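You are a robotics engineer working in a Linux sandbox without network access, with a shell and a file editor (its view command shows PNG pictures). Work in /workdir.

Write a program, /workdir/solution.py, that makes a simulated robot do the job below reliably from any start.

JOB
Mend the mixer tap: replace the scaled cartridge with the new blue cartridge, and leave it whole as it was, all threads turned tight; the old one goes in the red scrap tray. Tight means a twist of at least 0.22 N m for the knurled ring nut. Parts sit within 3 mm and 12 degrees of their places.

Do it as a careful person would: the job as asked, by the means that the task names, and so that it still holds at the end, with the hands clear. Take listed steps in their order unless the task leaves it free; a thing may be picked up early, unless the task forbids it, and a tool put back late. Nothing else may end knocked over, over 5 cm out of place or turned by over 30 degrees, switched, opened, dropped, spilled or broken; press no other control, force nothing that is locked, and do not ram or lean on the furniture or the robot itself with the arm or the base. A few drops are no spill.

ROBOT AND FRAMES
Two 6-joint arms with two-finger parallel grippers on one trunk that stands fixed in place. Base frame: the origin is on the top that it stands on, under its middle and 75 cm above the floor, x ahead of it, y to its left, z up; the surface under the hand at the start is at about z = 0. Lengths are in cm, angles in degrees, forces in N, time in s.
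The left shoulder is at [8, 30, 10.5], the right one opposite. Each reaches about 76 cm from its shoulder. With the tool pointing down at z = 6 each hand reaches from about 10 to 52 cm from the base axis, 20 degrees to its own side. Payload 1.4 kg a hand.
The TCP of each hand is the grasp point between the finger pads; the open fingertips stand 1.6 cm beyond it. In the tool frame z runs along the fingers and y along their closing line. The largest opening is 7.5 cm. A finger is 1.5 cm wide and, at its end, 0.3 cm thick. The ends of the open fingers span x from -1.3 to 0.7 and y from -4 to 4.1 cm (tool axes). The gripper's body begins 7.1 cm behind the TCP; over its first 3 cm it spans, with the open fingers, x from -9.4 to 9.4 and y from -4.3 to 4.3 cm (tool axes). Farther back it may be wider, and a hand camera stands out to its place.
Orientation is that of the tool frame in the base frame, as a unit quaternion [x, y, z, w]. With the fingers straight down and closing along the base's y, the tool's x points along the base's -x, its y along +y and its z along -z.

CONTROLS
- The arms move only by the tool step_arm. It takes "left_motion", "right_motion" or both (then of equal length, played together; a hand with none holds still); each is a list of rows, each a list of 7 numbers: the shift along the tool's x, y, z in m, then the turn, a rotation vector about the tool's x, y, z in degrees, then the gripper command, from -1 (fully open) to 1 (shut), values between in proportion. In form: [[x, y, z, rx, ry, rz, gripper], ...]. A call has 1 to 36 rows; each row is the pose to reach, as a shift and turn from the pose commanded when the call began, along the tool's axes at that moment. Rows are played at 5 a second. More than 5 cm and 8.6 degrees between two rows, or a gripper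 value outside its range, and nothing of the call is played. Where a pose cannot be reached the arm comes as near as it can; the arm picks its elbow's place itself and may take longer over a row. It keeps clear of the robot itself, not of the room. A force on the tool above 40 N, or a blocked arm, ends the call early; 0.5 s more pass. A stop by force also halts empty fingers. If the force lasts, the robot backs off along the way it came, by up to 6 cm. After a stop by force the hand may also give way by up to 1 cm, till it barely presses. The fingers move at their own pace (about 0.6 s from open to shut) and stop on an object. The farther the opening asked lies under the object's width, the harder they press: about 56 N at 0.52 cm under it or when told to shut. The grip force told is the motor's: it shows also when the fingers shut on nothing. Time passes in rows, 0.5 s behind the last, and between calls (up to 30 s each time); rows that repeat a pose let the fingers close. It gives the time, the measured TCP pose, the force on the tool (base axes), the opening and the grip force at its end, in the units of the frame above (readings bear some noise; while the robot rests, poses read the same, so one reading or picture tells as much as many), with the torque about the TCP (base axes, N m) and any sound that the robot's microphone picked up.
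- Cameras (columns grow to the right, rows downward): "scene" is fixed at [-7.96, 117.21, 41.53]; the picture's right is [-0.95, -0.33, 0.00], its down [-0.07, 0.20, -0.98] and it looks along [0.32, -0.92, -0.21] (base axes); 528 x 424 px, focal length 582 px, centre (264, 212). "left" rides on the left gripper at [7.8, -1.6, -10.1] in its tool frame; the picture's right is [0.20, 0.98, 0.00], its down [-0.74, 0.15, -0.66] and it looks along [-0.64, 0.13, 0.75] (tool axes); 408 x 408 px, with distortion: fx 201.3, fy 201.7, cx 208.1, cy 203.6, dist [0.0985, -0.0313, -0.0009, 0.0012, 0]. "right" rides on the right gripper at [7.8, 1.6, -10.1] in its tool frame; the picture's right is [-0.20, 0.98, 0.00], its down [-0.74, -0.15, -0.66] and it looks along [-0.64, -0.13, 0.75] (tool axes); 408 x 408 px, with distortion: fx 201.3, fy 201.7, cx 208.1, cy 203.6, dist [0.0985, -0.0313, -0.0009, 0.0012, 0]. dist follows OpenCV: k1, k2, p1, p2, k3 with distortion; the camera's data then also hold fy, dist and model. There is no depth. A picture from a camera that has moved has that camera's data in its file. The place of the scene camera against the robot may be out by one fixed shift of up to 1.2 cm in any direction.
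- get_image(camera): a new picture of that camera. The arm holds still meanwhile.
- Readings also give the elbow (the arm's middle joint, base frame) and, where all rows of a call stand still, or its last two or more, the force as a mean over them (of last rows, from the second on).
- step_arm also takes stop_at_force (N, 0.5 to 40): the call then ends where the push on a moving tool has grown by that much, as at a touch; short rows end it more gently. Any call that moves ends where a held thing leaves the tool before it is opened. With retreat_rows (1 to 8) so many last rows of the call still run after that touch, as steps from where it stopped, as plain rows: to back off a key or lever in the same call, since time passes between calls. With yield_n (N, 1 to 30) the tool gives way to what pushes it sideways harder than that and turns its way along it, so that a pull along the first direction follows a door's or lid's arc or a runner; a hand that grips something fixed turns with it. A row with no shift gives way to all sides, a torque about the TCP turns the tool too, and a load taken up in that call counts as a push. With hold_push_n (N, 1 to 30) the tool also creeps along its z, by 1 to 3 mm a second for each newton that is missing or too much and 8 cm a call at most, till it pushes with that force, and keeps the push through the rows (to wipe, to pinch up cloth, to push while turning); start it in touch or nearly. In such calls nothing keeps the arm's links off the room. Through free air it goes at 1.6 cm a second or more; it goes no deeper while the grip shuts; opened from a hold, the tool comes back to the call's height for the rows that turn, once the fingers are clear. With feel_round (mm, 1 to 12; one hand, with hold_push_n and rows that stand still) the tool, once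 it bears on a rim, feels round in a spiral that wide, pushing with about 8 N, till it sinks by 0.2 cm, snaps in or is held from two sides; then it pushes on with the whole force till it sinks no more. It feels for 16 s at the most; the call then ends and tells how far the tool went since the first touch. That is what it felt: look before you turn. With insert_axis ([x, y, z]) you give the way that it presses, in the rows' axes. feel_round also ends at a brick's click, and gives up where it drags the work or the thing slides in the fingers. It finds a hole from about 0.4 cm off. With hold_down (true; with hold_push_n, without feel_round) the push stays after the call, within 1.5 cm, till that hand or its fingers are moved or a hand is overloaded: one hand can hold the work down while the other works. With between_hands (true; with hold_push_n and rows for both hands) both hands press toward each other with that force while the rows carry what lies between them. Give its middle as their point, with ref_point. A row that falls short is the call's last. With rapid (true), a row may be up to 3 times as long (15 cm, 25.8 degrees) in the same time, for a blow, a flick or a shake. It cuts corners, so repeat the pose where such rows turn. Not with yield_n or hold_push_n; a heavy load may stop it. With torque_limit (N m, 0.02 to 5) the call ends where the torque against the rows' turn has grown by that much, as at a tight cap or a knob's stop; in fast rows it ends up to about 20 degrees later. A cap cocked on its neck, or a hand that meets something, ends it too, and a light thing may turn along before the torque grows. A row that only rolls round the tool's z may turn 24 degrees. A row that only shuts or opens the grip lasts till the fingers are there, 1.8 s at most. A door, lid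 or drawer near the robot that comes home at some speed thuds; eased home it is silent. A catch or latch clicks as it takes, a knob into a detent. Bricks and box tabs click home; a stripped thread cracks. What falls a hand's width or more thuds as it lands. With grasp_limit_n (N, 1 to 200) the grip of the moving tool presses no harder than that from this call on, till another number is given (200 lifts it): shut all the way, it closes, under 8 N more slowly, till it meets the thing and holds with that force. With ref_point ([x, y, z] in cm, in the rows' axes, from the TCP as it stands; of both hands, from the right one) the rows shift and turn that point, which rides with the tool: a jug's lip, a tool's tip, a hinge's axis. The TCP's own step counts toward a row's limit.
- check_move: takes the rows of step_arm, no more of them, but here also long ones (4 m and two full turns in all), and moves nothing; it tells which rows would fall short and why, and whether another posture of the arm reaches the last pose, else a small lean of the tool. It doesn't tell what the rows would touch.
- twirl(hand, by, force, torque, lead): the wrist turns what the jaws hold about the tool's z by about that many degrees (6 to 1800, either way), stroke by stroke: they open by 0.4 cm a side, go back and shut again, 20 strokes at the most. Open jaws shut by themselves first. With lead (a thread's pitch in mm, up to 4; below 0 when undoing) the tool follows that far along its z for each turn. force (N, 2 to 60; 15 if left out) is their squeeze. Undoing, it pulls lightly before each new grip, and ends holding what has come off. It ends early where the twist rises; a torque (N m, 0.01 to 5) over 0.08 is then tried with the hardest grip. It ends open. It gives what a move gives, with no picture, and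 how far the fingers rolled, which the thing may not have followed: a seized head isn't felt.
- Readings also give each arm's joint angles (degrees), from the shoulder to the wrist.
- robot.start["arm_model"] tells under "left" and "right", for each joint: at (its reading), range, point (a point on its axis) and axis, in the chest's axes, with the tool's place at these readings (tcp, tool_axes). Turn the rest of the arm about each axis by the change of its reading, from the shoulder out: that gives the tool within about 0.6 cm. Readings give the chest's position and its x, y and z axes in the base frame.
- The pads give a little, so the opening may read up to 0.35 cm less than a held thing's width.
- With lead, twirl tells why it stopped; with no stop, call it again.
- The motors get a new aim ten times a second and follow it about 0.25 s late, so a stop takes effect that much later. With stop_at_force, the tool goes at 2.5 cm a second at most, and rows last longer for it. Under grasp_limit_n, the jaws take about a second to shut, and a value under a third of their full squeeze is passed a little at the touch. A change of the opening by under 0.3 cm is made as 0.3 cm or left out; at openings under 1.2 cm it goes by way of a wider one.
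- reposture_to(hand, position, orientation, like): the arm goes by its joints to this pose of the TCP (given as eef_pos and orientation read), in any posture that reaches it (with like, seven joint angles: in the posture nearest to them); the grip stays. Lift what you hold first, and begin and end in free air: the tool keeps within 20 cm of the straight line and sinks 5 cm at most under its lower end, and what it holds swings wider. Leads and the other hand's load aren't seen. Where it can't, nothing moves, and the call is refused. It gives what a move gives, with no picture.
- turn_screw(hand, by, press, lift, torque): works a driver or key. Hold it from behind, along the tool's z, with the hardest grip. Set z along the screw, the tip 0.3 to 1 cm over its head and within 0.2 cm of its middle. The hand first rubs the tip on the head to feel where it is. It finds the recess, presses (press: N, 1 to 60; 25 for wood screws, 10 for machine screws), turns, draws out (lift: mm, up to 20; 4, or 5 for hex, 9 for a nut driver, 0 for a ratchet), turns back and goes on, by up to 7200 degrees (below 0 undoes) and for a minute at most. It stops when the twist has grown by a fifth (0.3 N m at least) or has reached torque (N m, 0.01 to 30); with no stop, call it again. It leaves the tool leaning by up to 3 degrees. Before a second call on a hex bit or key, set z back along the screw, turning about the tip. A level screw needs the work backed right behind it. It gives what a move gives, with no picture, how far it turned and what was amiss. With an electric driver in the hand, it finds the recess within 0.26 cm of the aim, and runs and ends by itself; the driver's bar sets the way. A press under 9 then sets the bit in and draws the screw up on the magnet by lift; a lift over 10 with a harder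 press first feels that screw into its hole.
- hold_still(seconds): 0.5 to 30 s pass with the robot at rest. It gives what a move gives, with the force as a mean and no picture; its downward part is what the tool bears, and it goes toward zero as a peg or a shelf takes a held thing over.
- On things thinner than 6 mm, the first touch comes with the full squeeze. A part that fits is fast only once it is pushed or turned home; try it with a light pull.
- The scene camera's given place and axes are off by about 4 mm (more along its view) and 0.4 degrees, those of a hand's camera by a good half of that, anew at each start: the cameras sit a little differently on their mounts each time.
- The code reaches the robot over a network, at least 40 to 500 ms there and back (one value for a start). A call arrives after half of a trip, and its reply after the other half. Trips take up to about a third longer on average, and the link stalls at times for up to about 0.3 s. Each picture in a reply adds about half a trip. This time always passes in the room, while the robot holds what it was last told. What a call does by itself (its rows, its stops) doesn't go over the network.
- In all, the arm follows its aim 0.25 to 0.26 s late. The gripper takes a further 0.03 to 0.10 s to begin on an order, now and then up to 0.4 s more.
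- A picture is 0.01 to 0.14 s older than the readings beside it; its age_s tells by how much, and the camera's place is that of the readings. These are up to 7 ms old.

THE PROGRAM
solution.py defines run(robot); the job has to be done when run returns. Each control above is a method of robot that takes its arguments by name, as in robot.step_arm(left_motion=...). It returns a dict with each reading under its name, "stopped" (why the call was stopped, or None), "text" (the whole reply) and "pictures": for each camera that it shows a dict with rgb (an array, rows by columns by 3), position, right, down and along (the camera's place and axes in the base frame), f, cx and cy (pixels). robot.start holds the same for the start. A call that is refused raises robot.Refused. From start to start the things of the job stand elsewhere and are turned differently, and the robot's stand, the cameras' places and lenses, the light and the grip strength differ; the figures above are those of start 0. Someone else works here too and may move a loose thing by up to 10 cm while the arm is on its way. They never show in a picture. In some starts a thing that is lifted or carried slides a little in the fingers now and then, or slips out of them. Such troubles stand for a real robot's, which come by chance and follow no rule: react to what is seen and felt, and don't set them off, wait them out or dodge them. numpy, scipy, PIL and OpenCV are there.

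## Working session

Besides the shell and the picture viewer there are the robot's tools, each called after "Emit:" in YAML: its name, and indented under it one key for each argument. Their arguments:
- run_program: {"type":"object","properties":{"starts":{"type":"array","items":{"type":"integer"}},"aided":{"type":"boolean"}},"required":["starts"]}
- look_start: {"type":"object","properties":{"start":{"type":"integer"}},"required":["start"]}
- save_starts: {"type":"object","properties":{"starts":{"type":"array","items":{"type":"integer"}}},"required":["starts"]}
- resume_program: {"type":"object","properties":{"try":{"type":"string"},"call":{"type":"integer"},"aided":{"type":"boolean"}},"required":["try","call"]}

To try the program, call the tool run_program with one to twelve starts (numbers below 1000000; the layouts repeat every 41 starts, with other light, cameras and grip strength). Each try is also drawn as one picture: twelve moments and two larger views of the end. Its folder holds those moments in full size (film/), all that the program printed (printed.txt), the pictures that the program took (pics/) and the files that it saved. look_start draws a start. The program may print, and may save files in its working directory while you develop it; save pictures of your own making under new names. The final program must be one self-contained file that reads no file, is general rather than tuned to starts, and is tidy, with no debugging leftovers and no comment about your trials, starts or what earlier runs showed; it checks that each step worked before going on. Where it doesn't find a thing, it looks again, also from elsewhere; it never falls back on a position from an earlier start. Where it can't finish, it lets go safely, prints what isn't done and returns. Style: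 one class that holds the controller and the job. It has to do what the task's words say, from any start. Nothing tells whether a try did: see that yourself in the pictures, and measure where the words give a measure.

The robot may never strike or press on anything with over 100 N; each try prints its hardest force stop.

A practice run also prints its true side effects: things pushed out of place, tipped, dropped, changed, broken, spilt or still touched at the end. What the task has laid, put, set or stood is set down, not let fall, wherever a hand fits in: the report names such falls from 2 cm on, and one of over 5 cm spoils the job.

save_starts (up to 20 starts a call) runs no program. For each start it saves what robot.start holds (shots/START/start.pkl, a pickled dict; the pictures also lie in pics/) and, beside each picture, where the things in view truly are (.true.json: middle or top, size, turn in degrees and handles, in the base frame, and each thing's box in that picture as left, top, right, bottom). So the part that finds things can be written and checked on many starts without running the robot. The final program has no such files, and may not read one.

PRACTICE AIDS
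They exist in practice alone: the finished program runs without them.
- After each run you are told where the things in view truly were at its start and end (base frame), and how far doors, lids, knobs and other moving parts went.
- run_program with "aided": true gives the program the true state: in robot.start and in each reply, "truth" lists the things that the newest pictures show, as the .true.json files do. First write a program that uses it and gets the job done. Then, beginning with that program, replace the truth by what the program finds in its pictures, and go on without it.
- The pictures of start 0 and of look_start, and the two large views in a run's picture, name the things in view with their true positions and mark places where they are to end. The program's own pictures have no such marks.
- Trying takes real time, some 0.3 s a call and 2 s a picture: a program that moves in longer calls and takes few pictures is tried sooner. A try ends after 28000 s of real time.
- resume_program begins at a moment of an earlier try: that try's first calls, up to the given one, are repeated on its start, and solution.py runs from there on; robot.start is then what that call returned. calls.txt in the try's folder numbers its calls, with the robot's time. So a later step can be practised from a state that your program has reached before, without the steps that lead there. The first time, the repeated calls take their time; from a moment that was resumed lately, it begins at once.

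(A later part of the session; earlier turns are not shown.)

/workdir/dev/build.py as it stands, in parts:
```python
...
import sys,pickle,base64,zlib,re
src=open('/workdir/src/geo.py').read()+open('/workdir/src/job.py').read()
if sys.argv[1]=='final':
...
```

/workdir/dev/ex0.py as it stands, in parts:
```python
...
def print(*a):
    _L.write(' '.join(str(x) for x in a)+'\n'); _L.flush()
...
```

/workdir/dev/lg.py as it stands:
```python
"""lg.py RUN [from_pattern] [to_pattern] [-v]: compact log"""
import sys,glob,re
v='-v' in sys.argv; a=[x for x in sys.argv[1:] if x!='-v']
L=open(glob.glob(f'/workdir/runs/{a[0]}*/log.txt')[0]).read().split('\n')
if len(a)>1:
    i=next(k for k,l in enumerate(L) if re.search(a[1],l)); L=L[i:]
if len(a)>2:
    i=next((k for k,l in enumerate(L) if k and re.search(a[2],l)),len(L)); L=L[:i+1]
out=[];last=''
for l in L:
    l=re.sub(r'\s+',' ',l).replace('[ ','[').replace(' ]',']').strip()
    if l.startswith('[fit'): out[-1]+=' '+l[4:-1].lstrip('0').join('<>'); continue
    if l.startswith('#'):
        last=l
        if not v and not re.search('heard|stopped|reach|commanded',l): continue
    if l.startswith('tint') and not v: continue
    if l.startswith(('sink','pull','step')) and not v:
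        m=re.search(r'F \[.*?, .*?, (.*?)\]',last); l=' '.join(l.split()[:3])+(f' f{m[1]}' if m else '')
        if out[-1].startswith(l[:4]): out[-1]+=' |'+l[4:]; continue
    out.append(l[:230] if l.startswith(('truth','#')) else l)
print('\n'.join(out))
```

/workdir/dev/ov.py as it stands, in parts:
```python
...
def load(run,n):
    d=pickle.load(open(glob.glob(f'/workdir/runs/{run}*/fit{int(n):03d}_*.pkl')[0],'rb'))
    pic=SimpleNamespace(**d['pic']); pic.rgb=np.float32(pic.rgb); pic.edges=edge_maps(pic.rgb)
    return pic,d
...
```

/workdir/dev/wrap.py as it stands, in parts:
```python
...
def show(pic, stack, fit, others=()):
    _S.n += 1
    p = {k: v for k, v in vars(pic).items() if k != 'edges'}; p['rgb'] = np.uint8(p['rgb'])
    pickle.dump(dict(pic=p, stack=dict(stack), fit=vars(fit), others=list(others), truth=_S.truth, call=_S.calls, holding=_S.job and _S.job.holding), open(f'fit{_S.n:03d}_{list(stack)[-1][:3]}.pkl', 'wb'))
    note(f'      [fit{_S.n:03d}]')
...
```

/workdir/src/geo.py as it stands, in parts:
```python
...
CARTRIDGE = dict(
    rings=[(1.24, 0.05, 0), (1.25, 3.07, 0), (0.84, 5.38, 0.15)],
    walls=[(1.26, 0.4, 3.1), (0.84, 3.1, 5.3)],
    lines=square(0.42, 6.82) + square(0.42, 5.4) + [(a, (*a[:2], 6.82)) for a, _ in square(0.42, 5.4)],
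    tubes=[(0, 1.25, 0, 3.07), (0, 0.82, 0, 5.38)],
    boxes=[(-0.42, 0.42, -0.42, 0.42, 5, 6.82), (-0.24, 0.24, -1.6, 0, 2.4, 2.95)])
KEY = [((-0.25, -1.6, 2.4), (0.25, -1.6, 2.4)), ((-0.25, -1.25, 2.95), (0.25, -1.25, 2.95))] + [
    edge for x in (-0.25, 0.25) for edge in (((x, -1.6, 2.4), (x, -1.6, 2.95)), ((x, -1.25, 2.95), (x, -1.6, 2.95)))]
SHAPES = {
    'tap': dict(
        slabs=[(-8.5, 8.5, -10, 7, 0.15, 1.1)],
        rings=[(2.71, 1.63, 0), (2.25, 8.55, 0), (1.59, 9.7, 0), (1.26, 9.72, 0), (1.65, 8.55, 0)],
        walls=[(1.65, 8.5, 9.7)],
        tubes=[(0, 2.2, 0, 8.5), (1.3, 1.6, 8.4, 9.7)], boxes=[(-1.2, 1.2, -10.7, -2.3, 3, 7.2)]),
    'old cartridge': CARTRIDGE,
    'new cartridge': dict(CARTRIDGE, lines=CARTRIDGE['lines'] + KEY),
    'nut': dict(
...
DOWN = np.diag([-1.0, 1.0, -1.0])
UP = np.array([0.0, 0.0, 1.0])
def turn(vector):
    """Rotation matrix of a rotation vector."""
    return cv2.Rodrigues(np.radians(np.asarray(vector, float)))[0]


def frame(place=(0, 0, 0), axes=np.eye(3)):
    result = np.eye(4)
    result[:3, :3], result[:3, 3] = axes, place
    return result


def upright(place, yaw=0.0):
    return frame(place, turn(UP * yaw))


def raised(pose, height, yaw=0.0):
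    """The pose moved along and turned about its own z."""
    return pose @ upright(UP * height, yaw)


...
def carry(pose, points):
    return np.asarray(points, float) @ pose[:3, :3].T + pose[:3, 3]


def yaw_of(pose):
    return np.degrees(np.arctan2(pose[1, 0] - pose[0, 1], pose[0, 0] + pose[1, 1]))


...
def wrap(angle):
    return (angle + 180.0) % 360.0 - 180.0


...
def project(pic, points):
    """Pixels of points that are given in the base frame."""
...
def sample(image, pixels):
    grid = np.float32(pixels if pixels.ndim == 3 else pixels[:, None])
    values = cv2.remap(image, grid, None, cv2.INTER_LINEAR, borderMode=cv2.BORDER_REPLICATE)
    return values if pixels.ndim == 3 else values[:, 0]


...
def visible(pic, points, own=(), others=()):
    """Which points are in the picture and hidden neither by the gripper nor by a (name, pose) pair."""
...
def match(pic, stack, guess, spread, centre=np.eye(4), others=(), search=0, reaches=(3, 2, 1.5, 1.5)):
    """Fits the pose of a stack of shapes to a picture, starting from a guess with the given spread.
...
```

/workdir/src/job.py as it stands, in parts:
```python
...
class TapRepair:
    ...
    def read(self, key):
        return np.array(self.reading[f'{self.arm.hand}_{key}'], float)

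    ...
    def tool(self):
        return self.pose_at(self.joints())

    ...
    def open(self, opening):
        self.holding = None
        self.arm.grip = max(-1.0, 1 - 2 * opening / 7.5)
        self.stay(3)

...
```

View /tmp/a.png

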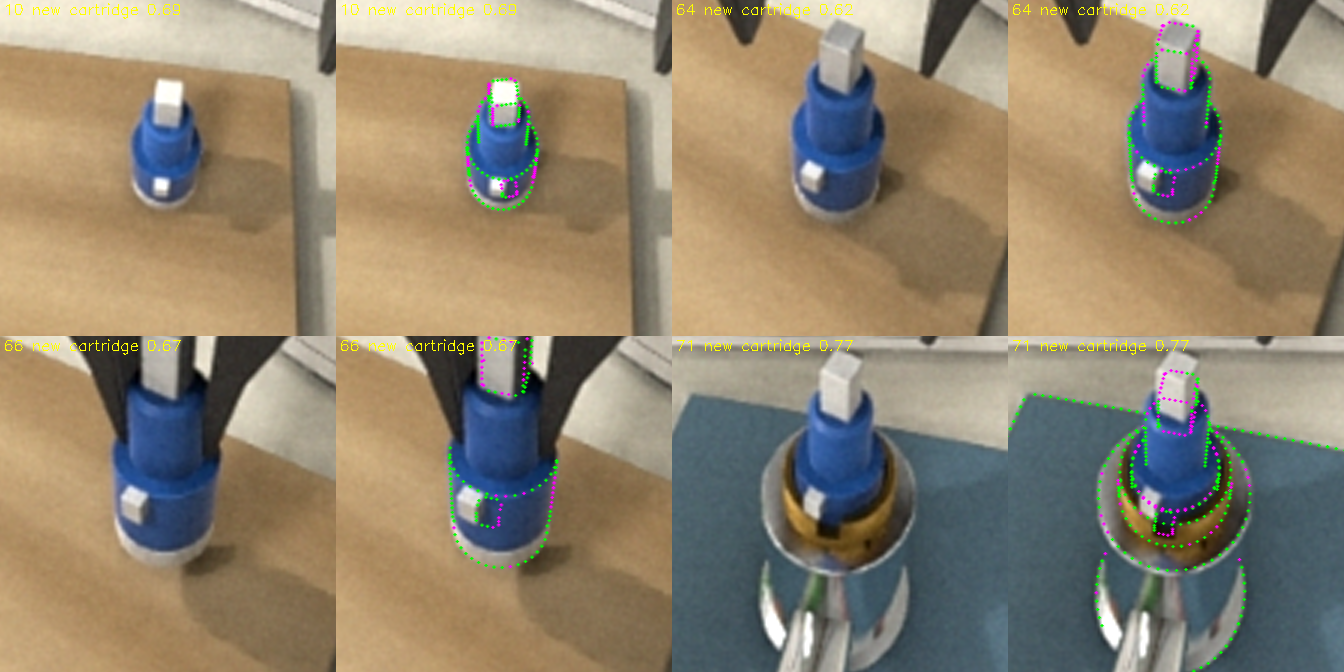

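```bash
cd /workdir && cat >> src/geo.py <<'E'


def key_turn(pic, pose):
    """By how much the new cartridge is turned from this pose, going by its pale key. None if the key does not show."""
    key = np.array([(x, y, z) for x in (-0.16, 0, 0.16) for y, z in ((-1.6, 2.55), (-1.6, 2.8), (-1.45, 2.95))])
    yaws = np.arange(-180, 180, 2)
    points = np.concatenate([carry(raised(pose, 0, yaw), key) for yaw in yaws])
    shown = visible(pic, points, [('old cartridge', pose)]).reshape(len(yaws), -1)
    paleness = np.log(sample(pic.rgb, project(pic, points)).min(1) + 8).reshape(shown.shape)
    contrast = paleness - np.maximum(np.roll(paleness, 12, 0), np.roll(paleness, -12, 0))
    scores = (contrast * shown).mean(1)
    return (yaws[scores.argmax()], scores.max())
E
python3 - <<'E'
s=open('/workdir/src/geo.py').read()
s=s.replace("""    boxes=[(-0.42, 0.42, -0.42, 0.42, 5, 6.82), (-0.24, 0.24, -1.6, 0, 2.4, 2.95)])""","""    boxes=[(-0.42, 0.42, -0.42, 0.42, 5, 6.82)])""")
s=s.replace("""dict(CARTRIDGE, lines=CARTRIDGE['lines'] + KEY),""","""dict(CARTRIDGE, lines=CARTRIDGE['lines'] + KEY,
                          boxes=CARTRIDGE['boxes'] + [(-0.24, 0.24, -1.6, 0, 2.4, 2.95)]),""")
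open('/workdir/src/geo.py','w').write(s)
E
cat > dev/t4.py <<'E'
import sys,glob
sys.path.insert(0,'/workdir/dev')
from ov import *
np.set_printoptions(suppress=True,precision=2,linewidth=250)
for run in sorted(glob.glob('runs/01[78]*')):
    run=run.split('/')[1]; out=[]
    for f in sorted(glob.glob(f'runs/{run}/fit*_new.pkl')):
        n=int(f.split('fit')[-1][:3]); pic,d=load(run,n)
        if len(d['stack'])>1 or d['fit']['support']<0.5: continue
        t=[x for x in d['truth'] if 'blue' in x['name']]
        if not t: continue
        y,sc=key_turn(pic,d['fit']['pose'])
        out.append(f"{wrap(yaw_of(d['fit']['pose'])-t[0]['yaw']):.0f}/{wrap(yaw_of(d['fit']['pose'])+y-t[0]['yaw']):.0f}({sc:.1f})")
    print(run,' '.join(out))
E
python3 dev/t4.py; python3 dev/lg.py 018_start6 '===== 3' 'held dome' -v | cut -c1-170 | tail -6; grep -h "w 4.[45]" runs/0*/log.txt | awk '{for(i=1;i<=NF;i++) if($i=="w") print int($(i+2)/5)*5}' | sort -n | uniq -c
```

```text
017_start1 -1/-1(0.6) -2/-4(0.9) -3/-3(0.8) -3/-3(0.8) -3/-3(0.8) -2/-2(0.8) -2/0(0.8) -1/1(0.8) -1/1(0.9) -0/2(1.0) 2/0(1.0)
017_start3 -0/-0(0.6) -3/-3(1.0) -3/-3(1.0) -3/-3(1.0) -2/-2(1.0) -2/-2(0.9) -2/-2(0.8) -2/0(0.8) -1/-1(0.8) -1/1(0.8) -1/-1(0.9) -1/-1(0.9) 0/0(1.1)
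017_start5 -0/2(0.4) -2/-2(1.0) -1/-1(0.9) -1/-1(0.9) -1/-1(1.0) -1/-1(0.6) -1/-1(0.6) -1/-1(0.7) 0/0(1.0) 0/0(1.0) -0/-0(1.0) -0/-0(1.0) 0/2(1.0) 0/2(1.0) 0/0(1.0) 3/-1(0.8)
017_start8 -0/-0(0.6) -1/-1(0.9) -2/0(0.9) -2/0(0.9)
018_start10 2/-2(0.3) 2/2(0.9) 1/1(0.9) 2/2(0.8) 3/1(0.9) 1/1(0.6) 0/2(0.8) 0/2(0.8) 0/2(1.0) 1/1(1.1) 4/-2(1.0)
018_start11 0/0(0.3) 1/1(1.0) -0/-0(1.0) -0/-0(1.1) 0/0(1.1) -1/-1(0.7) -0/-0(0.8) 0/2(0.8) 1/3(0.9) 1/3(0.8) 4/-0(0.7)
018_start12 1/-3(0.4) 1/-1(0.9) 1/-1(0.9) 0/-2(0.9) -0/-2(0.8) 0/-2(0.4) -0/-0(0.5) 2/-0(0.5) 3/1(0.9) 3/1(0.9) 4/-0(1.0)
018_start14 -3/-3(0.7) -2/-0(0.9) -2/-2(0.9) -1/1(0.8) -1/-1(0.9) -1/-1(0.8) -1/-1(0.8) -0/2(0.9) -0/2(0.8) 0/2(0.8) 0/0(1.0)
018_start16 -2/-4(0.8) -2/-2(0.9) -2/-2(1.0) -2/-4(1.0) -2/-2(1.0) -1/-1(0.6) -0/-2(0.6) -1/-1(0.6) -1/1(0.5) -2/-0(0.5) -1/1(1.1)
018_start18 -1/-1(0.8) -2/-102(0.2) -1/-1(1.0) -2/0(1.0) -0/-0(1.0) -1/-1(1.0) -1/-1(1.0) -1/-1(1.0) -1/-1(1.1) -1/-1(1.1) -2/-0(1.0)
018_start2 2/-2(0.3)
018_start4 2/0(0.4) 1/1(0.9) 2/2(0.9) 1/1(0.9) 1/1(0.9) 1/1(0.6) 1/1(0.6) 1/3(0.6) 1/3(0.7) 2/4(0.8) 4/2(1.0)
018_start6 -0/-2(0.4) -2/-4(1.0) -1/-3(0.9) -1/-1(1.0) -1/-1(0.9) -2/-2(0.8) -1/-1(0.8) -1/-1(0.8) -1/1(0.9) -0/2(0.9) -1/1(0.9) 3/-1(0.7)
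018_start7 15/-1(0.6) 17/-3(0.9) 17/-1(0.9) 18/0(1.0) 17/-1(0.9) 17/-1(0.4) 17/-1(0.4) 17/-1(0.4) 18/2(0.3) 18/2(0.4) 19/1(1.2) 18/0(1.3)
018_start8 1/1(0.6) -1/-1(0.9) -2/-0(0.8) -2/-2(0.9) -1/-1(0.8) -0/-0(0.7) -1/-1(0.7) -0/-0(0.7) 1/1(1.1) 1/3(1.1) 4/0(0.8)
018_start9 -0/-0(0.7) -2/-2(1.0) -1/-1(1.0) -1/-1(1.1) -1/-1(1.0) -1/1(0.7) -1/-1(0.7) -0/2(0.7) -0/2(0.9) -0/2(1.0) -0/2(1.1)
#83 t151.9 n2 l [35.78 13.91 11.2] err [-0.07 -0.08 0.02] [-0.1 0. 0.1] F [-0.1, 0.0, 1.9] T [-0.02, 0.08, -0.06] w 6.75 0.00
#84 t155.0 n7 l [35.78 13.91 11.2] err [0.01 0.01 -0.07] [0.4 0. 0.2] F [-7.5, 4.3, -0.5] T [-0.31, -0.1, 0.07] w 4.50 30.10
#85 t157.6 n9 l [35.78 13.91 13.13] err [0.17 0.01 -0.16] [0.2 -0.3 0.2] F [-5.3, 2.8, -2.1] T [-0.02, -0.05, 0.0] w 4.50 30.60 ['heard: pop']
#86 t160.4 n10 l [35.78 13.91 17.63] err [0.27 0.04 -0.29] [0.4 -0.2 0.4] F [3.8, -1.9, 0.0] T [0.02, -0.08, 0.05] w 4.46 28.00
truth ring.nut [35.6, 14.2, 9.5] y-112 t0; dome.cove [35.8, 14.0, 14.5] y-113 t5
held dome [0.56 -0.08 0.73 -1.07 5.22 1.25] support 0.55 99
      2 0
    198 25
    595 30
     11 35
```

```bash
cd /workdir && python3 - <<'E'
import glob,json,cv2,numpy as np
from PIL import Image
ims=[]
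for s in range(12):
    f=sorted(glob.glob(f'shots/{s}/pics/*scene*.png'))[0]
    im=np.array(Image.open(f).convert('RGB')); d=json.load(open(f[:-4]+'.json'))
    print(s,im.shape,np.round(d['position'],0),d['f'],[p.split('/')[-1] for p in glob.glob(f'shots/{s}/pics/*.png')])
    im=cv2.resize(im,(400,int(400*im.shape[0]/im.shape[1])),interpolation=cv2.INTER_AREA); c=np.zeros((330,400,3),np.uint8); c[:min(330,im.shape[0])]=im[:330]; ims.append(c)
Image.fromarray(np.vstack([np.hstack(ims[i:i+4]) for i in (0,4,8)])).save('/tmp/a.png')
E
```

```text
0 (424, 528, 3) [ -8. 117.  42.] 582.5 ['000_scene.png', '000_left.png', '000_right.png']
1 (424, 528, 3) [ 6. 84. 43.] 582.5 ['000_scene.png', '000_left.png', '000_right.png']
2 (424, 528, 3) [-9. -1. 62.] 214.2 ['000_scene.png', '000_left.png', '000_right.png']
3 (424, 528, 3) [-19. -22. 134.] 582.5 ['000_scene.png', '000_left.png', '000_right.png']
4 (424, 528, 3) [ -7. -23. 129.] 582.5 ['000_scene.png', '000_left.png', '000_right.png']
5 (424, 528, 3) [-30. -37.  67.] 543.5 ['000_scene.png', '000_left.png', '000_right.png']
6 (424, 528, 3) [  3.  -1. 102.] 582.5 ['000_scene.png', '000_left.png', '000_right.png']
7 (424, 528, 3) [-35. 106.  52.] 582.5 ['000_scene.png', '000_left.png', '000_right.png']
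8 (424, 528, 3) [ 3. 53. 80.] 570.4 ['000_scene.png', '000_left.png', '000_right.png']
9 (424, 528, 3) [-43.  77. 146.] 582.5 ['000_scene.png', '000_left.png', '000_right.png']
10 (424, 528, 3) [14. 85. 42.] 582.5 ['000_scene.png', '000_left.png', '000_right.png']
11 (424, 528, 3) [-11.  95.  87.] 582.5 ['000_scene.png', '000_left.png', '000_right.png']
```

View /tmp/a.png

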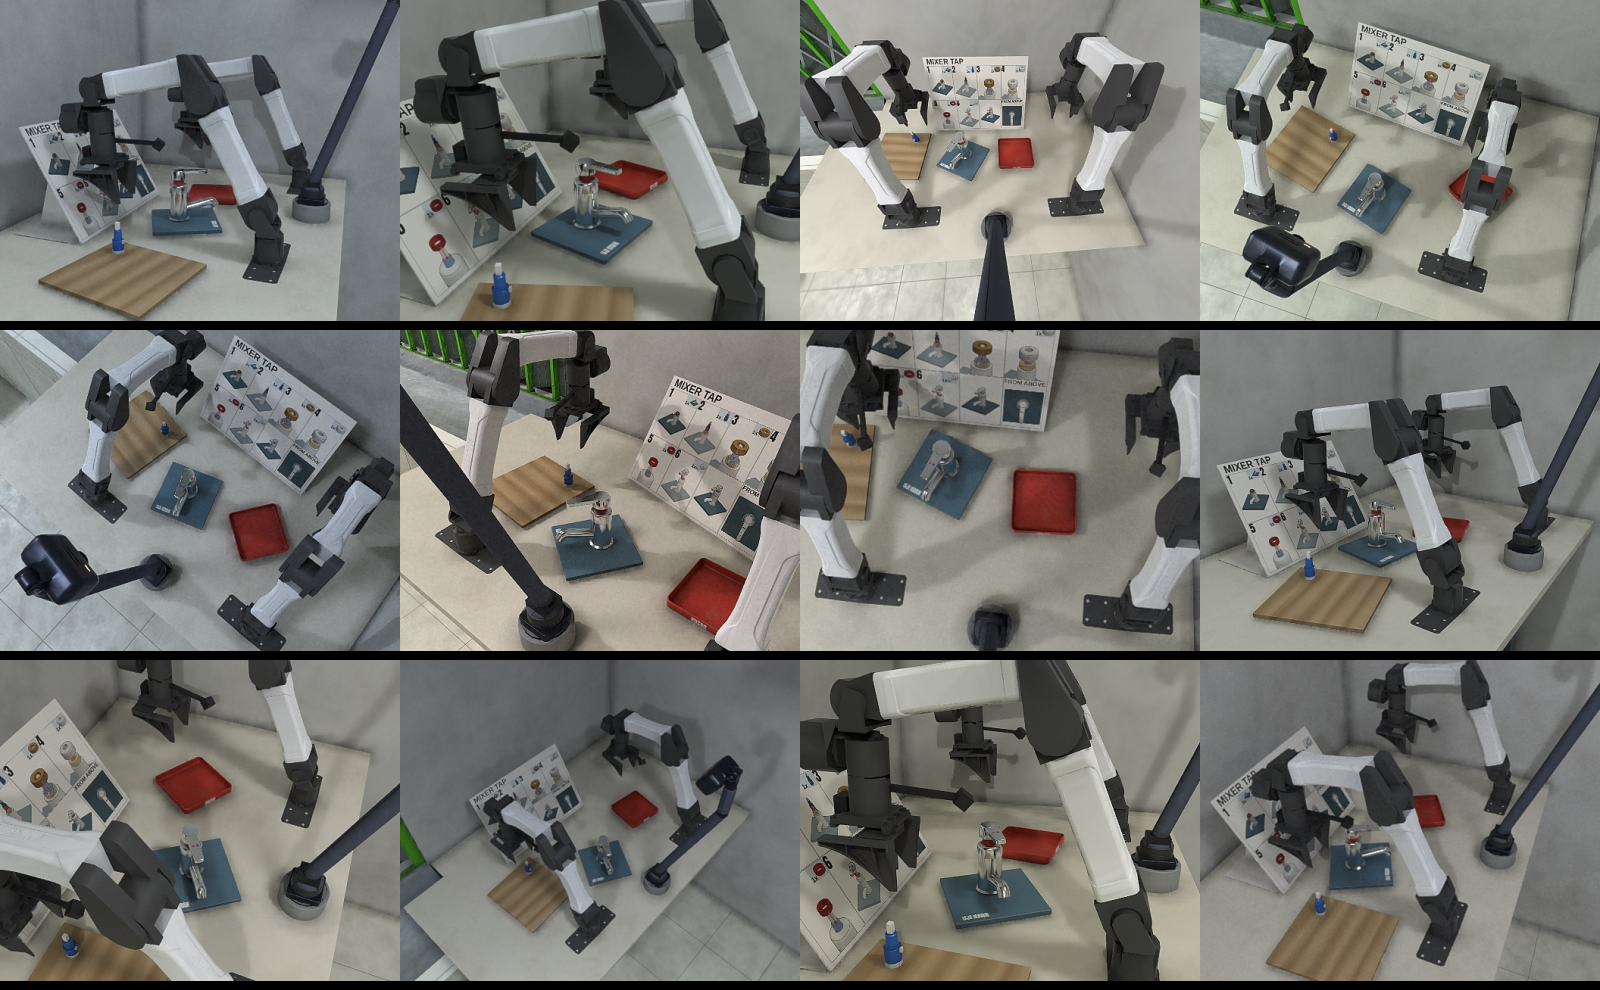

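```bash
cd /workdir && tail -14 src/geo.py && diff <(cat dev/job_v2.py) src/job.py | grep -c '^[<>]' && ls runs | tail -13
```

```text
            best = float(scores.max()), upright(grid.reshape(-1, 3)[scores.argmax()] * [1, 1, 0], yaw)
    return best[1], best[0]


def key_turn(pic, pose):
    """By how much the new cartridge is turned from this pose, going by its pale key. None if the key does not show."""
    key = np.array([(x, y, z) for x in (-0.16, 0, 0.16) for y, z in ((-1.6, 2.55), (-1.6, 2.8), (-1.45, 2.95))])
    yaws = np.arange(-180, 180, 2)
    points = np.concatenate([carry(raised(pose, 0, yaw), key) for yaw in yaws])
    shown = visible(pic, points, [('old cartridge', pose)]).reshape(len(yaws), -1)
    paleness = np.log(sample(pic.rgb, project(pic, points)).min(1) + 8).reshape(shown.shape)
    contrast = paleness - np.maximum(np.roll(paleness, 12, 0), np.roll(paleness, -12, 0))
    scores = (contrast * shown).mean(1)
    return (yaws[scores.argmax()], scores.max())
115
017_start8
018_start10
018_start11
018_start12
018_start14
018_start16
018_start18
018_start2
018_start4
018_start6
018_start7
018_start8
018_start9
```

```bash
cd /workdir && for s in 4 6 8 9 10 11 12 14 16 18; do echo "--- $s: $(python3 dev/lg.py 018_start$s | grep -E '^landed' | awk '{printf "%s:%s ", substr($2,1,3), ($2=="new"?$4:$3)}')"; python3 dev/lg.py 018_start$s | grep -E '^stroke' | awk '{printf "%s ", $3}'; python3 dev/lg.py 018_start$s '===== 8' '===== 9' | grep '^step' | tail -1 | sed 's/ f[-0-9.]*//g' | cut -c1-260; done
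```

```text
--- 4: new:-0.55 nut:0.44 dom:1.37 dom:1.59 dom:1.36 dom:0.01 col:-0.24 lev:0.06 
0.00 0.01 0.01 0.00 0.00 0.01 0.89 step -14 0.02 | -28 0.04 | -42 0.01 | -56 0.03 | -70 0.21 | -73 -0.03 | -87 0.26 | -90 0.41 | -93 0.48 | -96 0.58 | -99 0.79 | -102 0.89
--- 6: new:-0.57 nut:0.48 dom:0.08 col:-0.06 lev:-0.11 
0.00 0.01 0.00 0.01 0.01 0.01 0.50 0.62 step -14 0.39 | -17 0.62 | -20 0.71 | -23 0.71
--- 8: new:-0.53 nut:0.08 dom:1.62 dom:1.59 dom:1.56 dom:0.05 col:0.84 col:0.26 lev:1.22 lev:-0.09 
0.01 0.00 0.00 0.00 0.00 0.00 0.68 step -14 -0.02 | -28 0.01 | -42 0.03 | -56 -0.01 | -70 0.01 | -84 0.17 | -98 0.68 | -101 0.74 | -104 0.77
--- 9: new:-0.61 nut:0.21 dom:0.03 col:0.99 col:-0.22 lev:-0.09 
0.00 0.01 0.00 0.01 0.02 0.00 0.56 step -14 0.00 | -28 0.04 | -42 0.00 | -56 0.03 | -70 0.00 | -84 0.25 | -87 0.29 | -90 0.14 | -104 0.56 | -107 0.63 | -110 0.76
--- 10: new:-0.65 nut:0.50 dom:1.66 dom:0.06 col:0.80 col:-0.18 lev:-0.09 
0.00 0.00 0.00 0.02 0.03 0.00 0.62 step -14 -0.02 | -28 0.00 | -42 0.01 | -56 0.00 | -70 0.09 | -84 0.12 | -98 0.67 | -101 0.66 | -104 0.62
--- 11: new:-0.53 nut:0.45 dom:-0.01 col:-0.19 lev:-0.04 
0.00 0.00 0.00 0.03 0.01 0.01 0.62 step -14 0.02 | -28 0.00 | -42 0.01 | -56 -0.02 | -70 0.00 | -84 0.28 | -87 0.19 | -90 0.24 | -93 0.06 | -107 0.46 | -110 0.62 | -113 0.69 | -116 0.76
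--- 12: new:-0.45 nut:0.39 dom:1.60 dom:1.73 dom:1.56 dom:1.62 dom:1.63 dom:1.63 dom:1.61 dom:1.54 dom:0.19 col:-0.18 lev:-0.13 
0.00 0.02 0.01 0.00 0.02 0.01 0.55 step -14 0.00 | -28 0.02 | -42 0.02 | -56 0.02 | -70 -0.01 | -84 0.30 | -87 0.37 | -90 0.45 | -93 0.55 | -96 0.69 | -99 0.83
--- 14: new:-0.50 nut:0.42 dom:-0.01 col:-0.23 lev:0.00 
0.00 0.02 0.00 0.00 0.01 0.00 0.51 step -14 -0.02 | -28 0.01 | -42 0.02 | -56 -0.02 | -70 0.09 | -84 0.38 | -87 0.39 | -90 0.30 | -93 0.51 | -96 0.55 | -99 0.68
--- 16: new:-0.99 nut:0.55 dom:1.60 dom:1.56 dom:1.60 dom:1.54 dom:1.52 dom:0.08 col:-0.23 lev:0.03 
0.00 0.02 0.00 0.01 0.00 0.02 0.86 step -14 0.02 | -28 0.01 | -42 -0.01 | -56 0.03 | -70 0.01 | -84 0.31 | -87 0.34 | -90 0.28 | -93 0.11 | -107 0.78 | -110 0.86
--- 18: new:-0.76 nut:0.52 dom:0.11 col:0.31 col:0.34 col:0.05 lev:-0.08 
0.01 0.01 0.02 0.00 0.01 0.01 0.87 step -14 -0.01 | -28 -0.04 | -42 0.00 | -56 0.01 | -70 0.17 | -84 0.15 | -98 0.71 | -101 0.87
```

```bash
cd /workdir && cat > dev/bias.py <<'E'
import sys,glob,re
sys.path.insert(0,'/workdir/dev')
from ov import *
np.set_printoptions(suppress=True,precision=2,linewidth=250)
N={'new cartridge':('blue',3.4),'nut':('nut',0.7),'dome':('dome',1.1),'collar':('collar',0.45)}
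R={k:[] for k in N}
for run in sorted(sum((glob.glob(f'runs/{p}*') for p in sys.argv[1:]),[])):
    run=run.split('/')[1]; L=open(f'runs/{run}/log.txt').read().split('\n')
    first=pickle.load(open(sorted(glob.glob(f'runs/{run}/fit*_lev.pkl'))[1],'rb'))['truth']
    per={k:[] for k in N}
    for i,l in enumerate(L):
        if l.startswith('aim'):
            n=int(re.search(r'fit(\d+)',L[i-1])[1]); pic,d=load(run,n); name=d['holding']
            if name not in N: continue
            m=[int(x) for x in re.findall(r'\[fit(\d+)',' '.join(L[i-8:i]))]; _,h=load(run,m[-2])
            T={x['name']:x for x in d['truth']}; tap=T['mixer tap']
            axis=carry(upright([*tap['centre'][:2],0],tap['yaw']),[0,1.68,0])
            p=[x for k,x in T.items() if N[name][0] in k]
            if not p: continue
            true=np.array(p[0]['centre'])-axis
            c=carry(h['fit']['pose'],[0,0,N[name][1]]); tp=d['fit']['pose']; est=c-carry(tp,[0,0,10]); est[2]+=10
            az=turn(UP*-yaw_of(pic.tool[:3,:3]@DOWN))
            per[name].append(az@(est-true))
    print(run,*[f'{k[:3]} {np.mean(v,0)}' for k,v in per.items() if v])
    for k,v in per.items():
        if v: R[k].append(np.mean(v,0))
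for k,v in R.items(): print(k,np.mean(v,0),np.std(v,0))
E
python3 dev/bias.py 017 018; for s in 12 16; do python3 dev/lg.py 018_start$s '===== 9' '===== 10' -v | grep -E '^(landed|aim|truth|sink 1\.[3-9])' | cut -c1-120; done | head -70
```

```text
017_start1 new [ 0.34  0.02 -0.21] nut [0.01 0.01 0.07] dom [-0.04  0.    0.14] col [ 0.15  0.06 -0.09]
017_start3 new [ 0.27  0.04 -0.07] nut [-0.01 -0.06  0.09] dom [-0.06 -0.07  0.01] col [ 0.15 -0.01 -0.15]
017_start5 new [ 0.38  0.03 -0.23] nut [-0.02 -0.08  0.04] dom [ 0.02 -0.08 -0.03] col [ 0.14  0.   -0.19]
017_start8
018_start10 new [ 0.33  0.06 -0.25] nut [-0.05 -0.03  0.1 ] dom [-0.1   0.03  0.05] col [ 0.15  0.06 -0.17]
018_start11 new [ 0.35  0.06 -0.27] nut [ 0.04 -0.04  0.05] dom [-0.03 -0.02 -0.04] col [ 0.04 -0.01 -0.05]
018_start12 new [ 0.22 -0.01 -0.23] nut [ 0.    0.06 -0.  ] dom [-0.12 -0.09  0.13] col [ 0.13 -0.05 -0.23]
018_start14 new [ 0.26 -0.   -0.16] nut [-0.1  -0.03  0.03] dom [-0.05  0.04  0.02] col [ 0.15  0.02 -0.17]
018_start16 new [ 0.28 -0.04 -0.29] nut [0.02 0.04 0.03] dom [-0.07  0.   -0.01] col [ 0.12 -0.   -0.16]
018_start18 new [ 0.31  0.07 -0.22] nut [-0.09 -0.02  0.09] dom [-0.03 -0.09  0.03] col [ 0.33  0.18 -0.31]
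018_start2
018_start4 new [ 0.34  0.   -0.26] nut [ 0.06 -0.05 -0.  ] dom [-0.03 -0.04  0.01] col [ 0.13  0.03 -0.2 ]
018_start6 new [ 0.3  -0.01 -0.21] nut [-0.1   0.02  0.12] dom [-0.11 -0.07  0.07] col [ 0.04 -0.08  0.01]
018_start7 new [ 0.2   0.02 -0.14]
018_start8 new [ 0.25  0.06 -0.17] nut [ 0.4   0.08 -0.32] dom [-0.13 -0.05  0.03] col [ 0.1   0.02 -0.21]
018_start9 new [ 0.27 -0.01 -0.19] nut [ 0.23  0.08 -0.27] dom [ 0.   -0.06  0.03] col [ 0.1  -0.01 -0.14]
new cartridge [ 0.29  0.02 -0.21] [0.05 0.03 0.06]
nut [ 0.03 -0.    0.  ] [0.13 0.05 0.13]
dome [-0.06 -0.04  0.03] [0.05 0.04 0.05]
collar [ 0.13  0.02 -0.16] [0.07 0.06 0.08]
truth dome.cove [26.9, 45.9, 3.6] y-23 t2
truth dome.cove [31.3, 16.0, 16.7] y-92 t3
truth dome.cove [31.1, 16.2, 12.7] y-92 t1
aim [-0.18 -0.11 -0.1 0.12 -0.05 0.24]
sink 1.97 1.75 [0. 0.02]
sink 1.67 1.70 [0.01 0.]
sink 1.37 1.60 [-0.03 0.]
landed dome 1.60 [0. 0. 0.]
truth dome.cove [31.3, 16.2, 12.8] y-93 t1
aim [-0.12 0.19 0.04 0.57 0.17 0.21]
sink 1.77 1.78 [-0.08 0.06]
sink 1.47 1.73 [-0.1 0.01]
landed dome 1.73 [-0.06 0.05 0.]
truth dome.cove [31.3, 16.1, 12.9] y-93 t0
aim [-0.03 0.15 0.09 0.16 0.03 -0.09]
sink 1.96 1.90 [0. -0.02]
sink 1.66 1.77 [-0.08 -0.03]
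sink 1.36 1.65 [-0.07 -0.05]
landed dome 1.56 [0.01 -0.11 0.]
truth dome.cove [31.1, 15.9, 12.9] y-93 t1
aim [0.19 0.02 0.12 0.72 -0.16 0.13]
sink 1.78 1.82 [0.02 0.01]
sink 1.48 1.62 [0.01 -0.03]
landed dome 1.62 [0.08 0.11 0.]
truth dome.cove [31.2, 16.1, 12.7] y-93 t2
aim [-0.06 0.01 -0.06 -0.05 0.4 -0.03]
sink 1.98 2.18 [0.07 -0.03]
sink 1.68 1.75 [0.05 0.06]
sink 1.38 1.63 [0.01 0.07]
landed dome 1.63 [-0.16 -0.03 0.]
truth dome.cove [31.2, 16.2, 12.9] y-93 t0
aim [-0.14 0.13 0.08 0.27 -0.09 0.06]
sink 1.82 1.79 [-0.01 -0.]
sink 1.52 1.74 [0.01 0.03]
landed dome 1.63 [0.15 -0.1 0.]
truth dome.cove [31.1, 15.8, 12.7] y-94 t1
aim [0.23 0.02 -0.06 0.86 -0. -0.03]
sink 1.73 1.70 [-0.05 0.03]
sink 1.43 1.61 [-0.04 0.03]
landed dome 1.61 [-0.05 0.19 0.]
truth dome.cove [31.3, 16.1, 12.7] y-94 t1
aim [-0.1 0.17 -0.06 -0.09 -0.33 0.02]
sink 1.77 1.79 [-0. -0.03]
sink 1.47 1.67 [-0.01 -0.04]
landed dome 1.54 [-0.1 -0.19 0.]
truth dome.cove [31.1, 16.0, 12.8] y-94 t3
aim [0.03 -0.01 0.09 1.97 -0.85 -0.03]
sink 1.81 1.81 [-0.05 0.01]
sink 1.51 1.65 [-0. -0.02]
landed dome 0.19 [0.21 0.08 0.]
truth dome.cove [31.0, 16.0, 9.6] y-94 t0
truth dome.cove [28.0, 20.8, 3.8] y-23 t1
truth dome.cove [21.8, -3.3, 16.8] y-72 t8
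truth dome.cove [21.9, -3.4, 12.8] y-72 t0
aim [0.16 -0.06 -0.13 0.14 0.43 0.1]
sink 1.70 1.84 [0.07 -0.02]
sink 1.40 1.64 [0.01 0.03]
landed dome 1.60 [0. 0. 0.]
truth dome.cove [22.0, -3.2, 12.9] y-72 t1
aim [-0.03 0.1 -0.01 0.02 -0.05 -0.01]
sink 1.74 1.70 [0. 0.1]
sink 1.44 1.62 [-0.03 0.08]
landed dome 1.56 [-0.06 0.05 0.]
truth dome.cove [22.0, -3.3, 12.9] y-72 t1
aim [0.05 0.04 -0. -0.17 -0.11 -0.14]
sink 1.95 1.94 [0.04 0.02]
sink 1.65 1.74 [-0. -0.03]
sink 1.35 1.68 [-0.08 -0.05]
landed dome 1.60 [0.01 -0.11 0.]
truth dome.cove [21.9, -3.2, 12.7] y-72 t0
```

```bash
cd /workdir && cat > dev/bias2.py <<'E'
import sys,glob,re,copy
sys.path.insert(0,'/workdir/dev')
from ov import *
import geo
np.set_printoptions(suppress=True,precision=3,linewidth=250)
N={'new cartridge':('blue',3.4,-0.175),'nut':('nut',0.7,0),'dome':('dome',1.1,0),'collar':('collar',0.45,0),'lever':('lever',1.2,-2.8)}
C=[]
for run in sorted(sum((glob.glob(f'runs/{p}*') for p in sys.argv[1:]),[])):
    run=run.split('/')[1]; L=open(f'runs/{run}/log.txt').read().split('\n'); cnt={}
    for i,l in enumerate(L):
        if l.startswith('aim'):
            m=[int(x) for x in re.findall(r'\[fit(\d+)',' '.join(L[i-8:i]))]
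            pic,d=load(run,m[-1]); name=d['holding']; cnt[name]=cnt.get(name,0)+1
            if cnt[name]>3 or run=='018_start7': continue
            _,h=load(run,m[-2]); T={x['name']:x for x in d['truth']}; tap=T['mixer tap']
            axis=carry(upright([*tap['centre'][:2],0],tap['yaw']),[0,1.68,0])
            p=[x for k,x in T.items() if N[name][0] in k]
            if p: C.append((run,name,pic,d,h,np.array(p[0]['centre'])-axis))
base=copy.deepcopy(geo.SHAPES)
def scaled(sh,k):
    sh=dict(sh); sh['rings']=[(r*k,h,q) for r,h,q in sh['rings']]; sh['walls']=[(r*k,a,b) for r,a,b in sh['walls']]; return sh
for name in N:
    for k in (0.97,0.985,1,1.01):
        geo.SHAPES[name]=scaled(base[name],k); E=[];S=[]
        for run,nm,pic,d,h,true in C:
            if nm!=name: continue
            P=h['fit']['pose']; pads=frame(UP*(1.05 if 'cart' not in name else 4.35))
            for _ in range(3): f=match(pic,{name:0.0},P,(0.12,0.05,0.12,0.6,1.5,2),pads,h['others']); P=f.pose
            est=carry(P,[0,N[name][2],N[name][1]])-carry(d['fit']['pose'],[0,0,10]); est[2]+=10
            E.append(turn(UP*-yaw_of(pic.tool[:3,:3]@DOWN))@(est-true)); S.append(f.support)
        print(name,k,len(E),np.median(E,0),np.std(E,0),np.mean(S).round(2))
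    geo.SHAPES[name]=base[name]
E
python3 dev/bias2.py 017 018
```

```text
new cartridge 0.97 16 [ 0.092  0.026 -0.232] [0.055 0.029 0.082] 0.79
new cartridge 0.985 16 [ 0.118  0.022 -0.214] [0.047 0.028 0.065] 0.79
new cartridge 1 16 [ 0.145  0.025 -0.226] [0.046 0.025 0.062] 0.81
new cartridge 1.01 16 [ 0.162  0.03  -0.234] [0.048 0.025 0.06 ] 0.8
nut 0.97 15 [ 0.051 -0.026  0.065] [0.086 0.046 0.069] 0.7
nut 0.985 15 [-0.074 -0.037  0.154] [0.144 0.057 0.138] 0.79
nut 1 15 [-0.002 -0.026  0.044] [0.132 0.056 0.13 ] 0.82
nut 1.01 15 [ 0.052 -0.015 -0.043] [0.13  0.055 0.128] 0.82
dome 0.97 25 [-0.192 -0.069  0.205] [0.055 0.054 0.041] 0.83
dome 0.985 25 [-0.159 -0.057  0.136] [0.055 0.056 0.053] 0.84
dome 1 25 [-0.066 -0.045  0.033] [0.058 0.055 0.056] 0.85
dome 1.01 25 [-0.006 -0.036 -0.041] [0.061 0.054 0.057] 0.85
collar 0.97 21 [ 0.06  -0.002 -0.071] [0.092 0.074 0.081] 0.75
collar 0.985 21 [ 0.081 -0.002 -0.099] [0.084 0.072 0.071] 0.8
collar 1 21 [ 0.133  0.001 -0.168] [0.087 0.072 0.076] 0.8
collar 1.01 21 [ 0.165  0.013 -0.22 ] [0.091 0.072 0.085] 0.8
lever 0.97 19 [ 0.12   0.006 -0.073] [0.072 0.095 0.072] 0.6
lever 0.985 19 [ 0.114 -0.003 -0.087] [0.072 0.115 0.063] 0.67
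lever 1 19 [ 0.092 -0.018 -0.047] [0.073 0.113 0.066] 0.71
lever 1.01 19 [ 0.083 -0.017 -0.034] [0.074 0.111 0.064] 0.73
```

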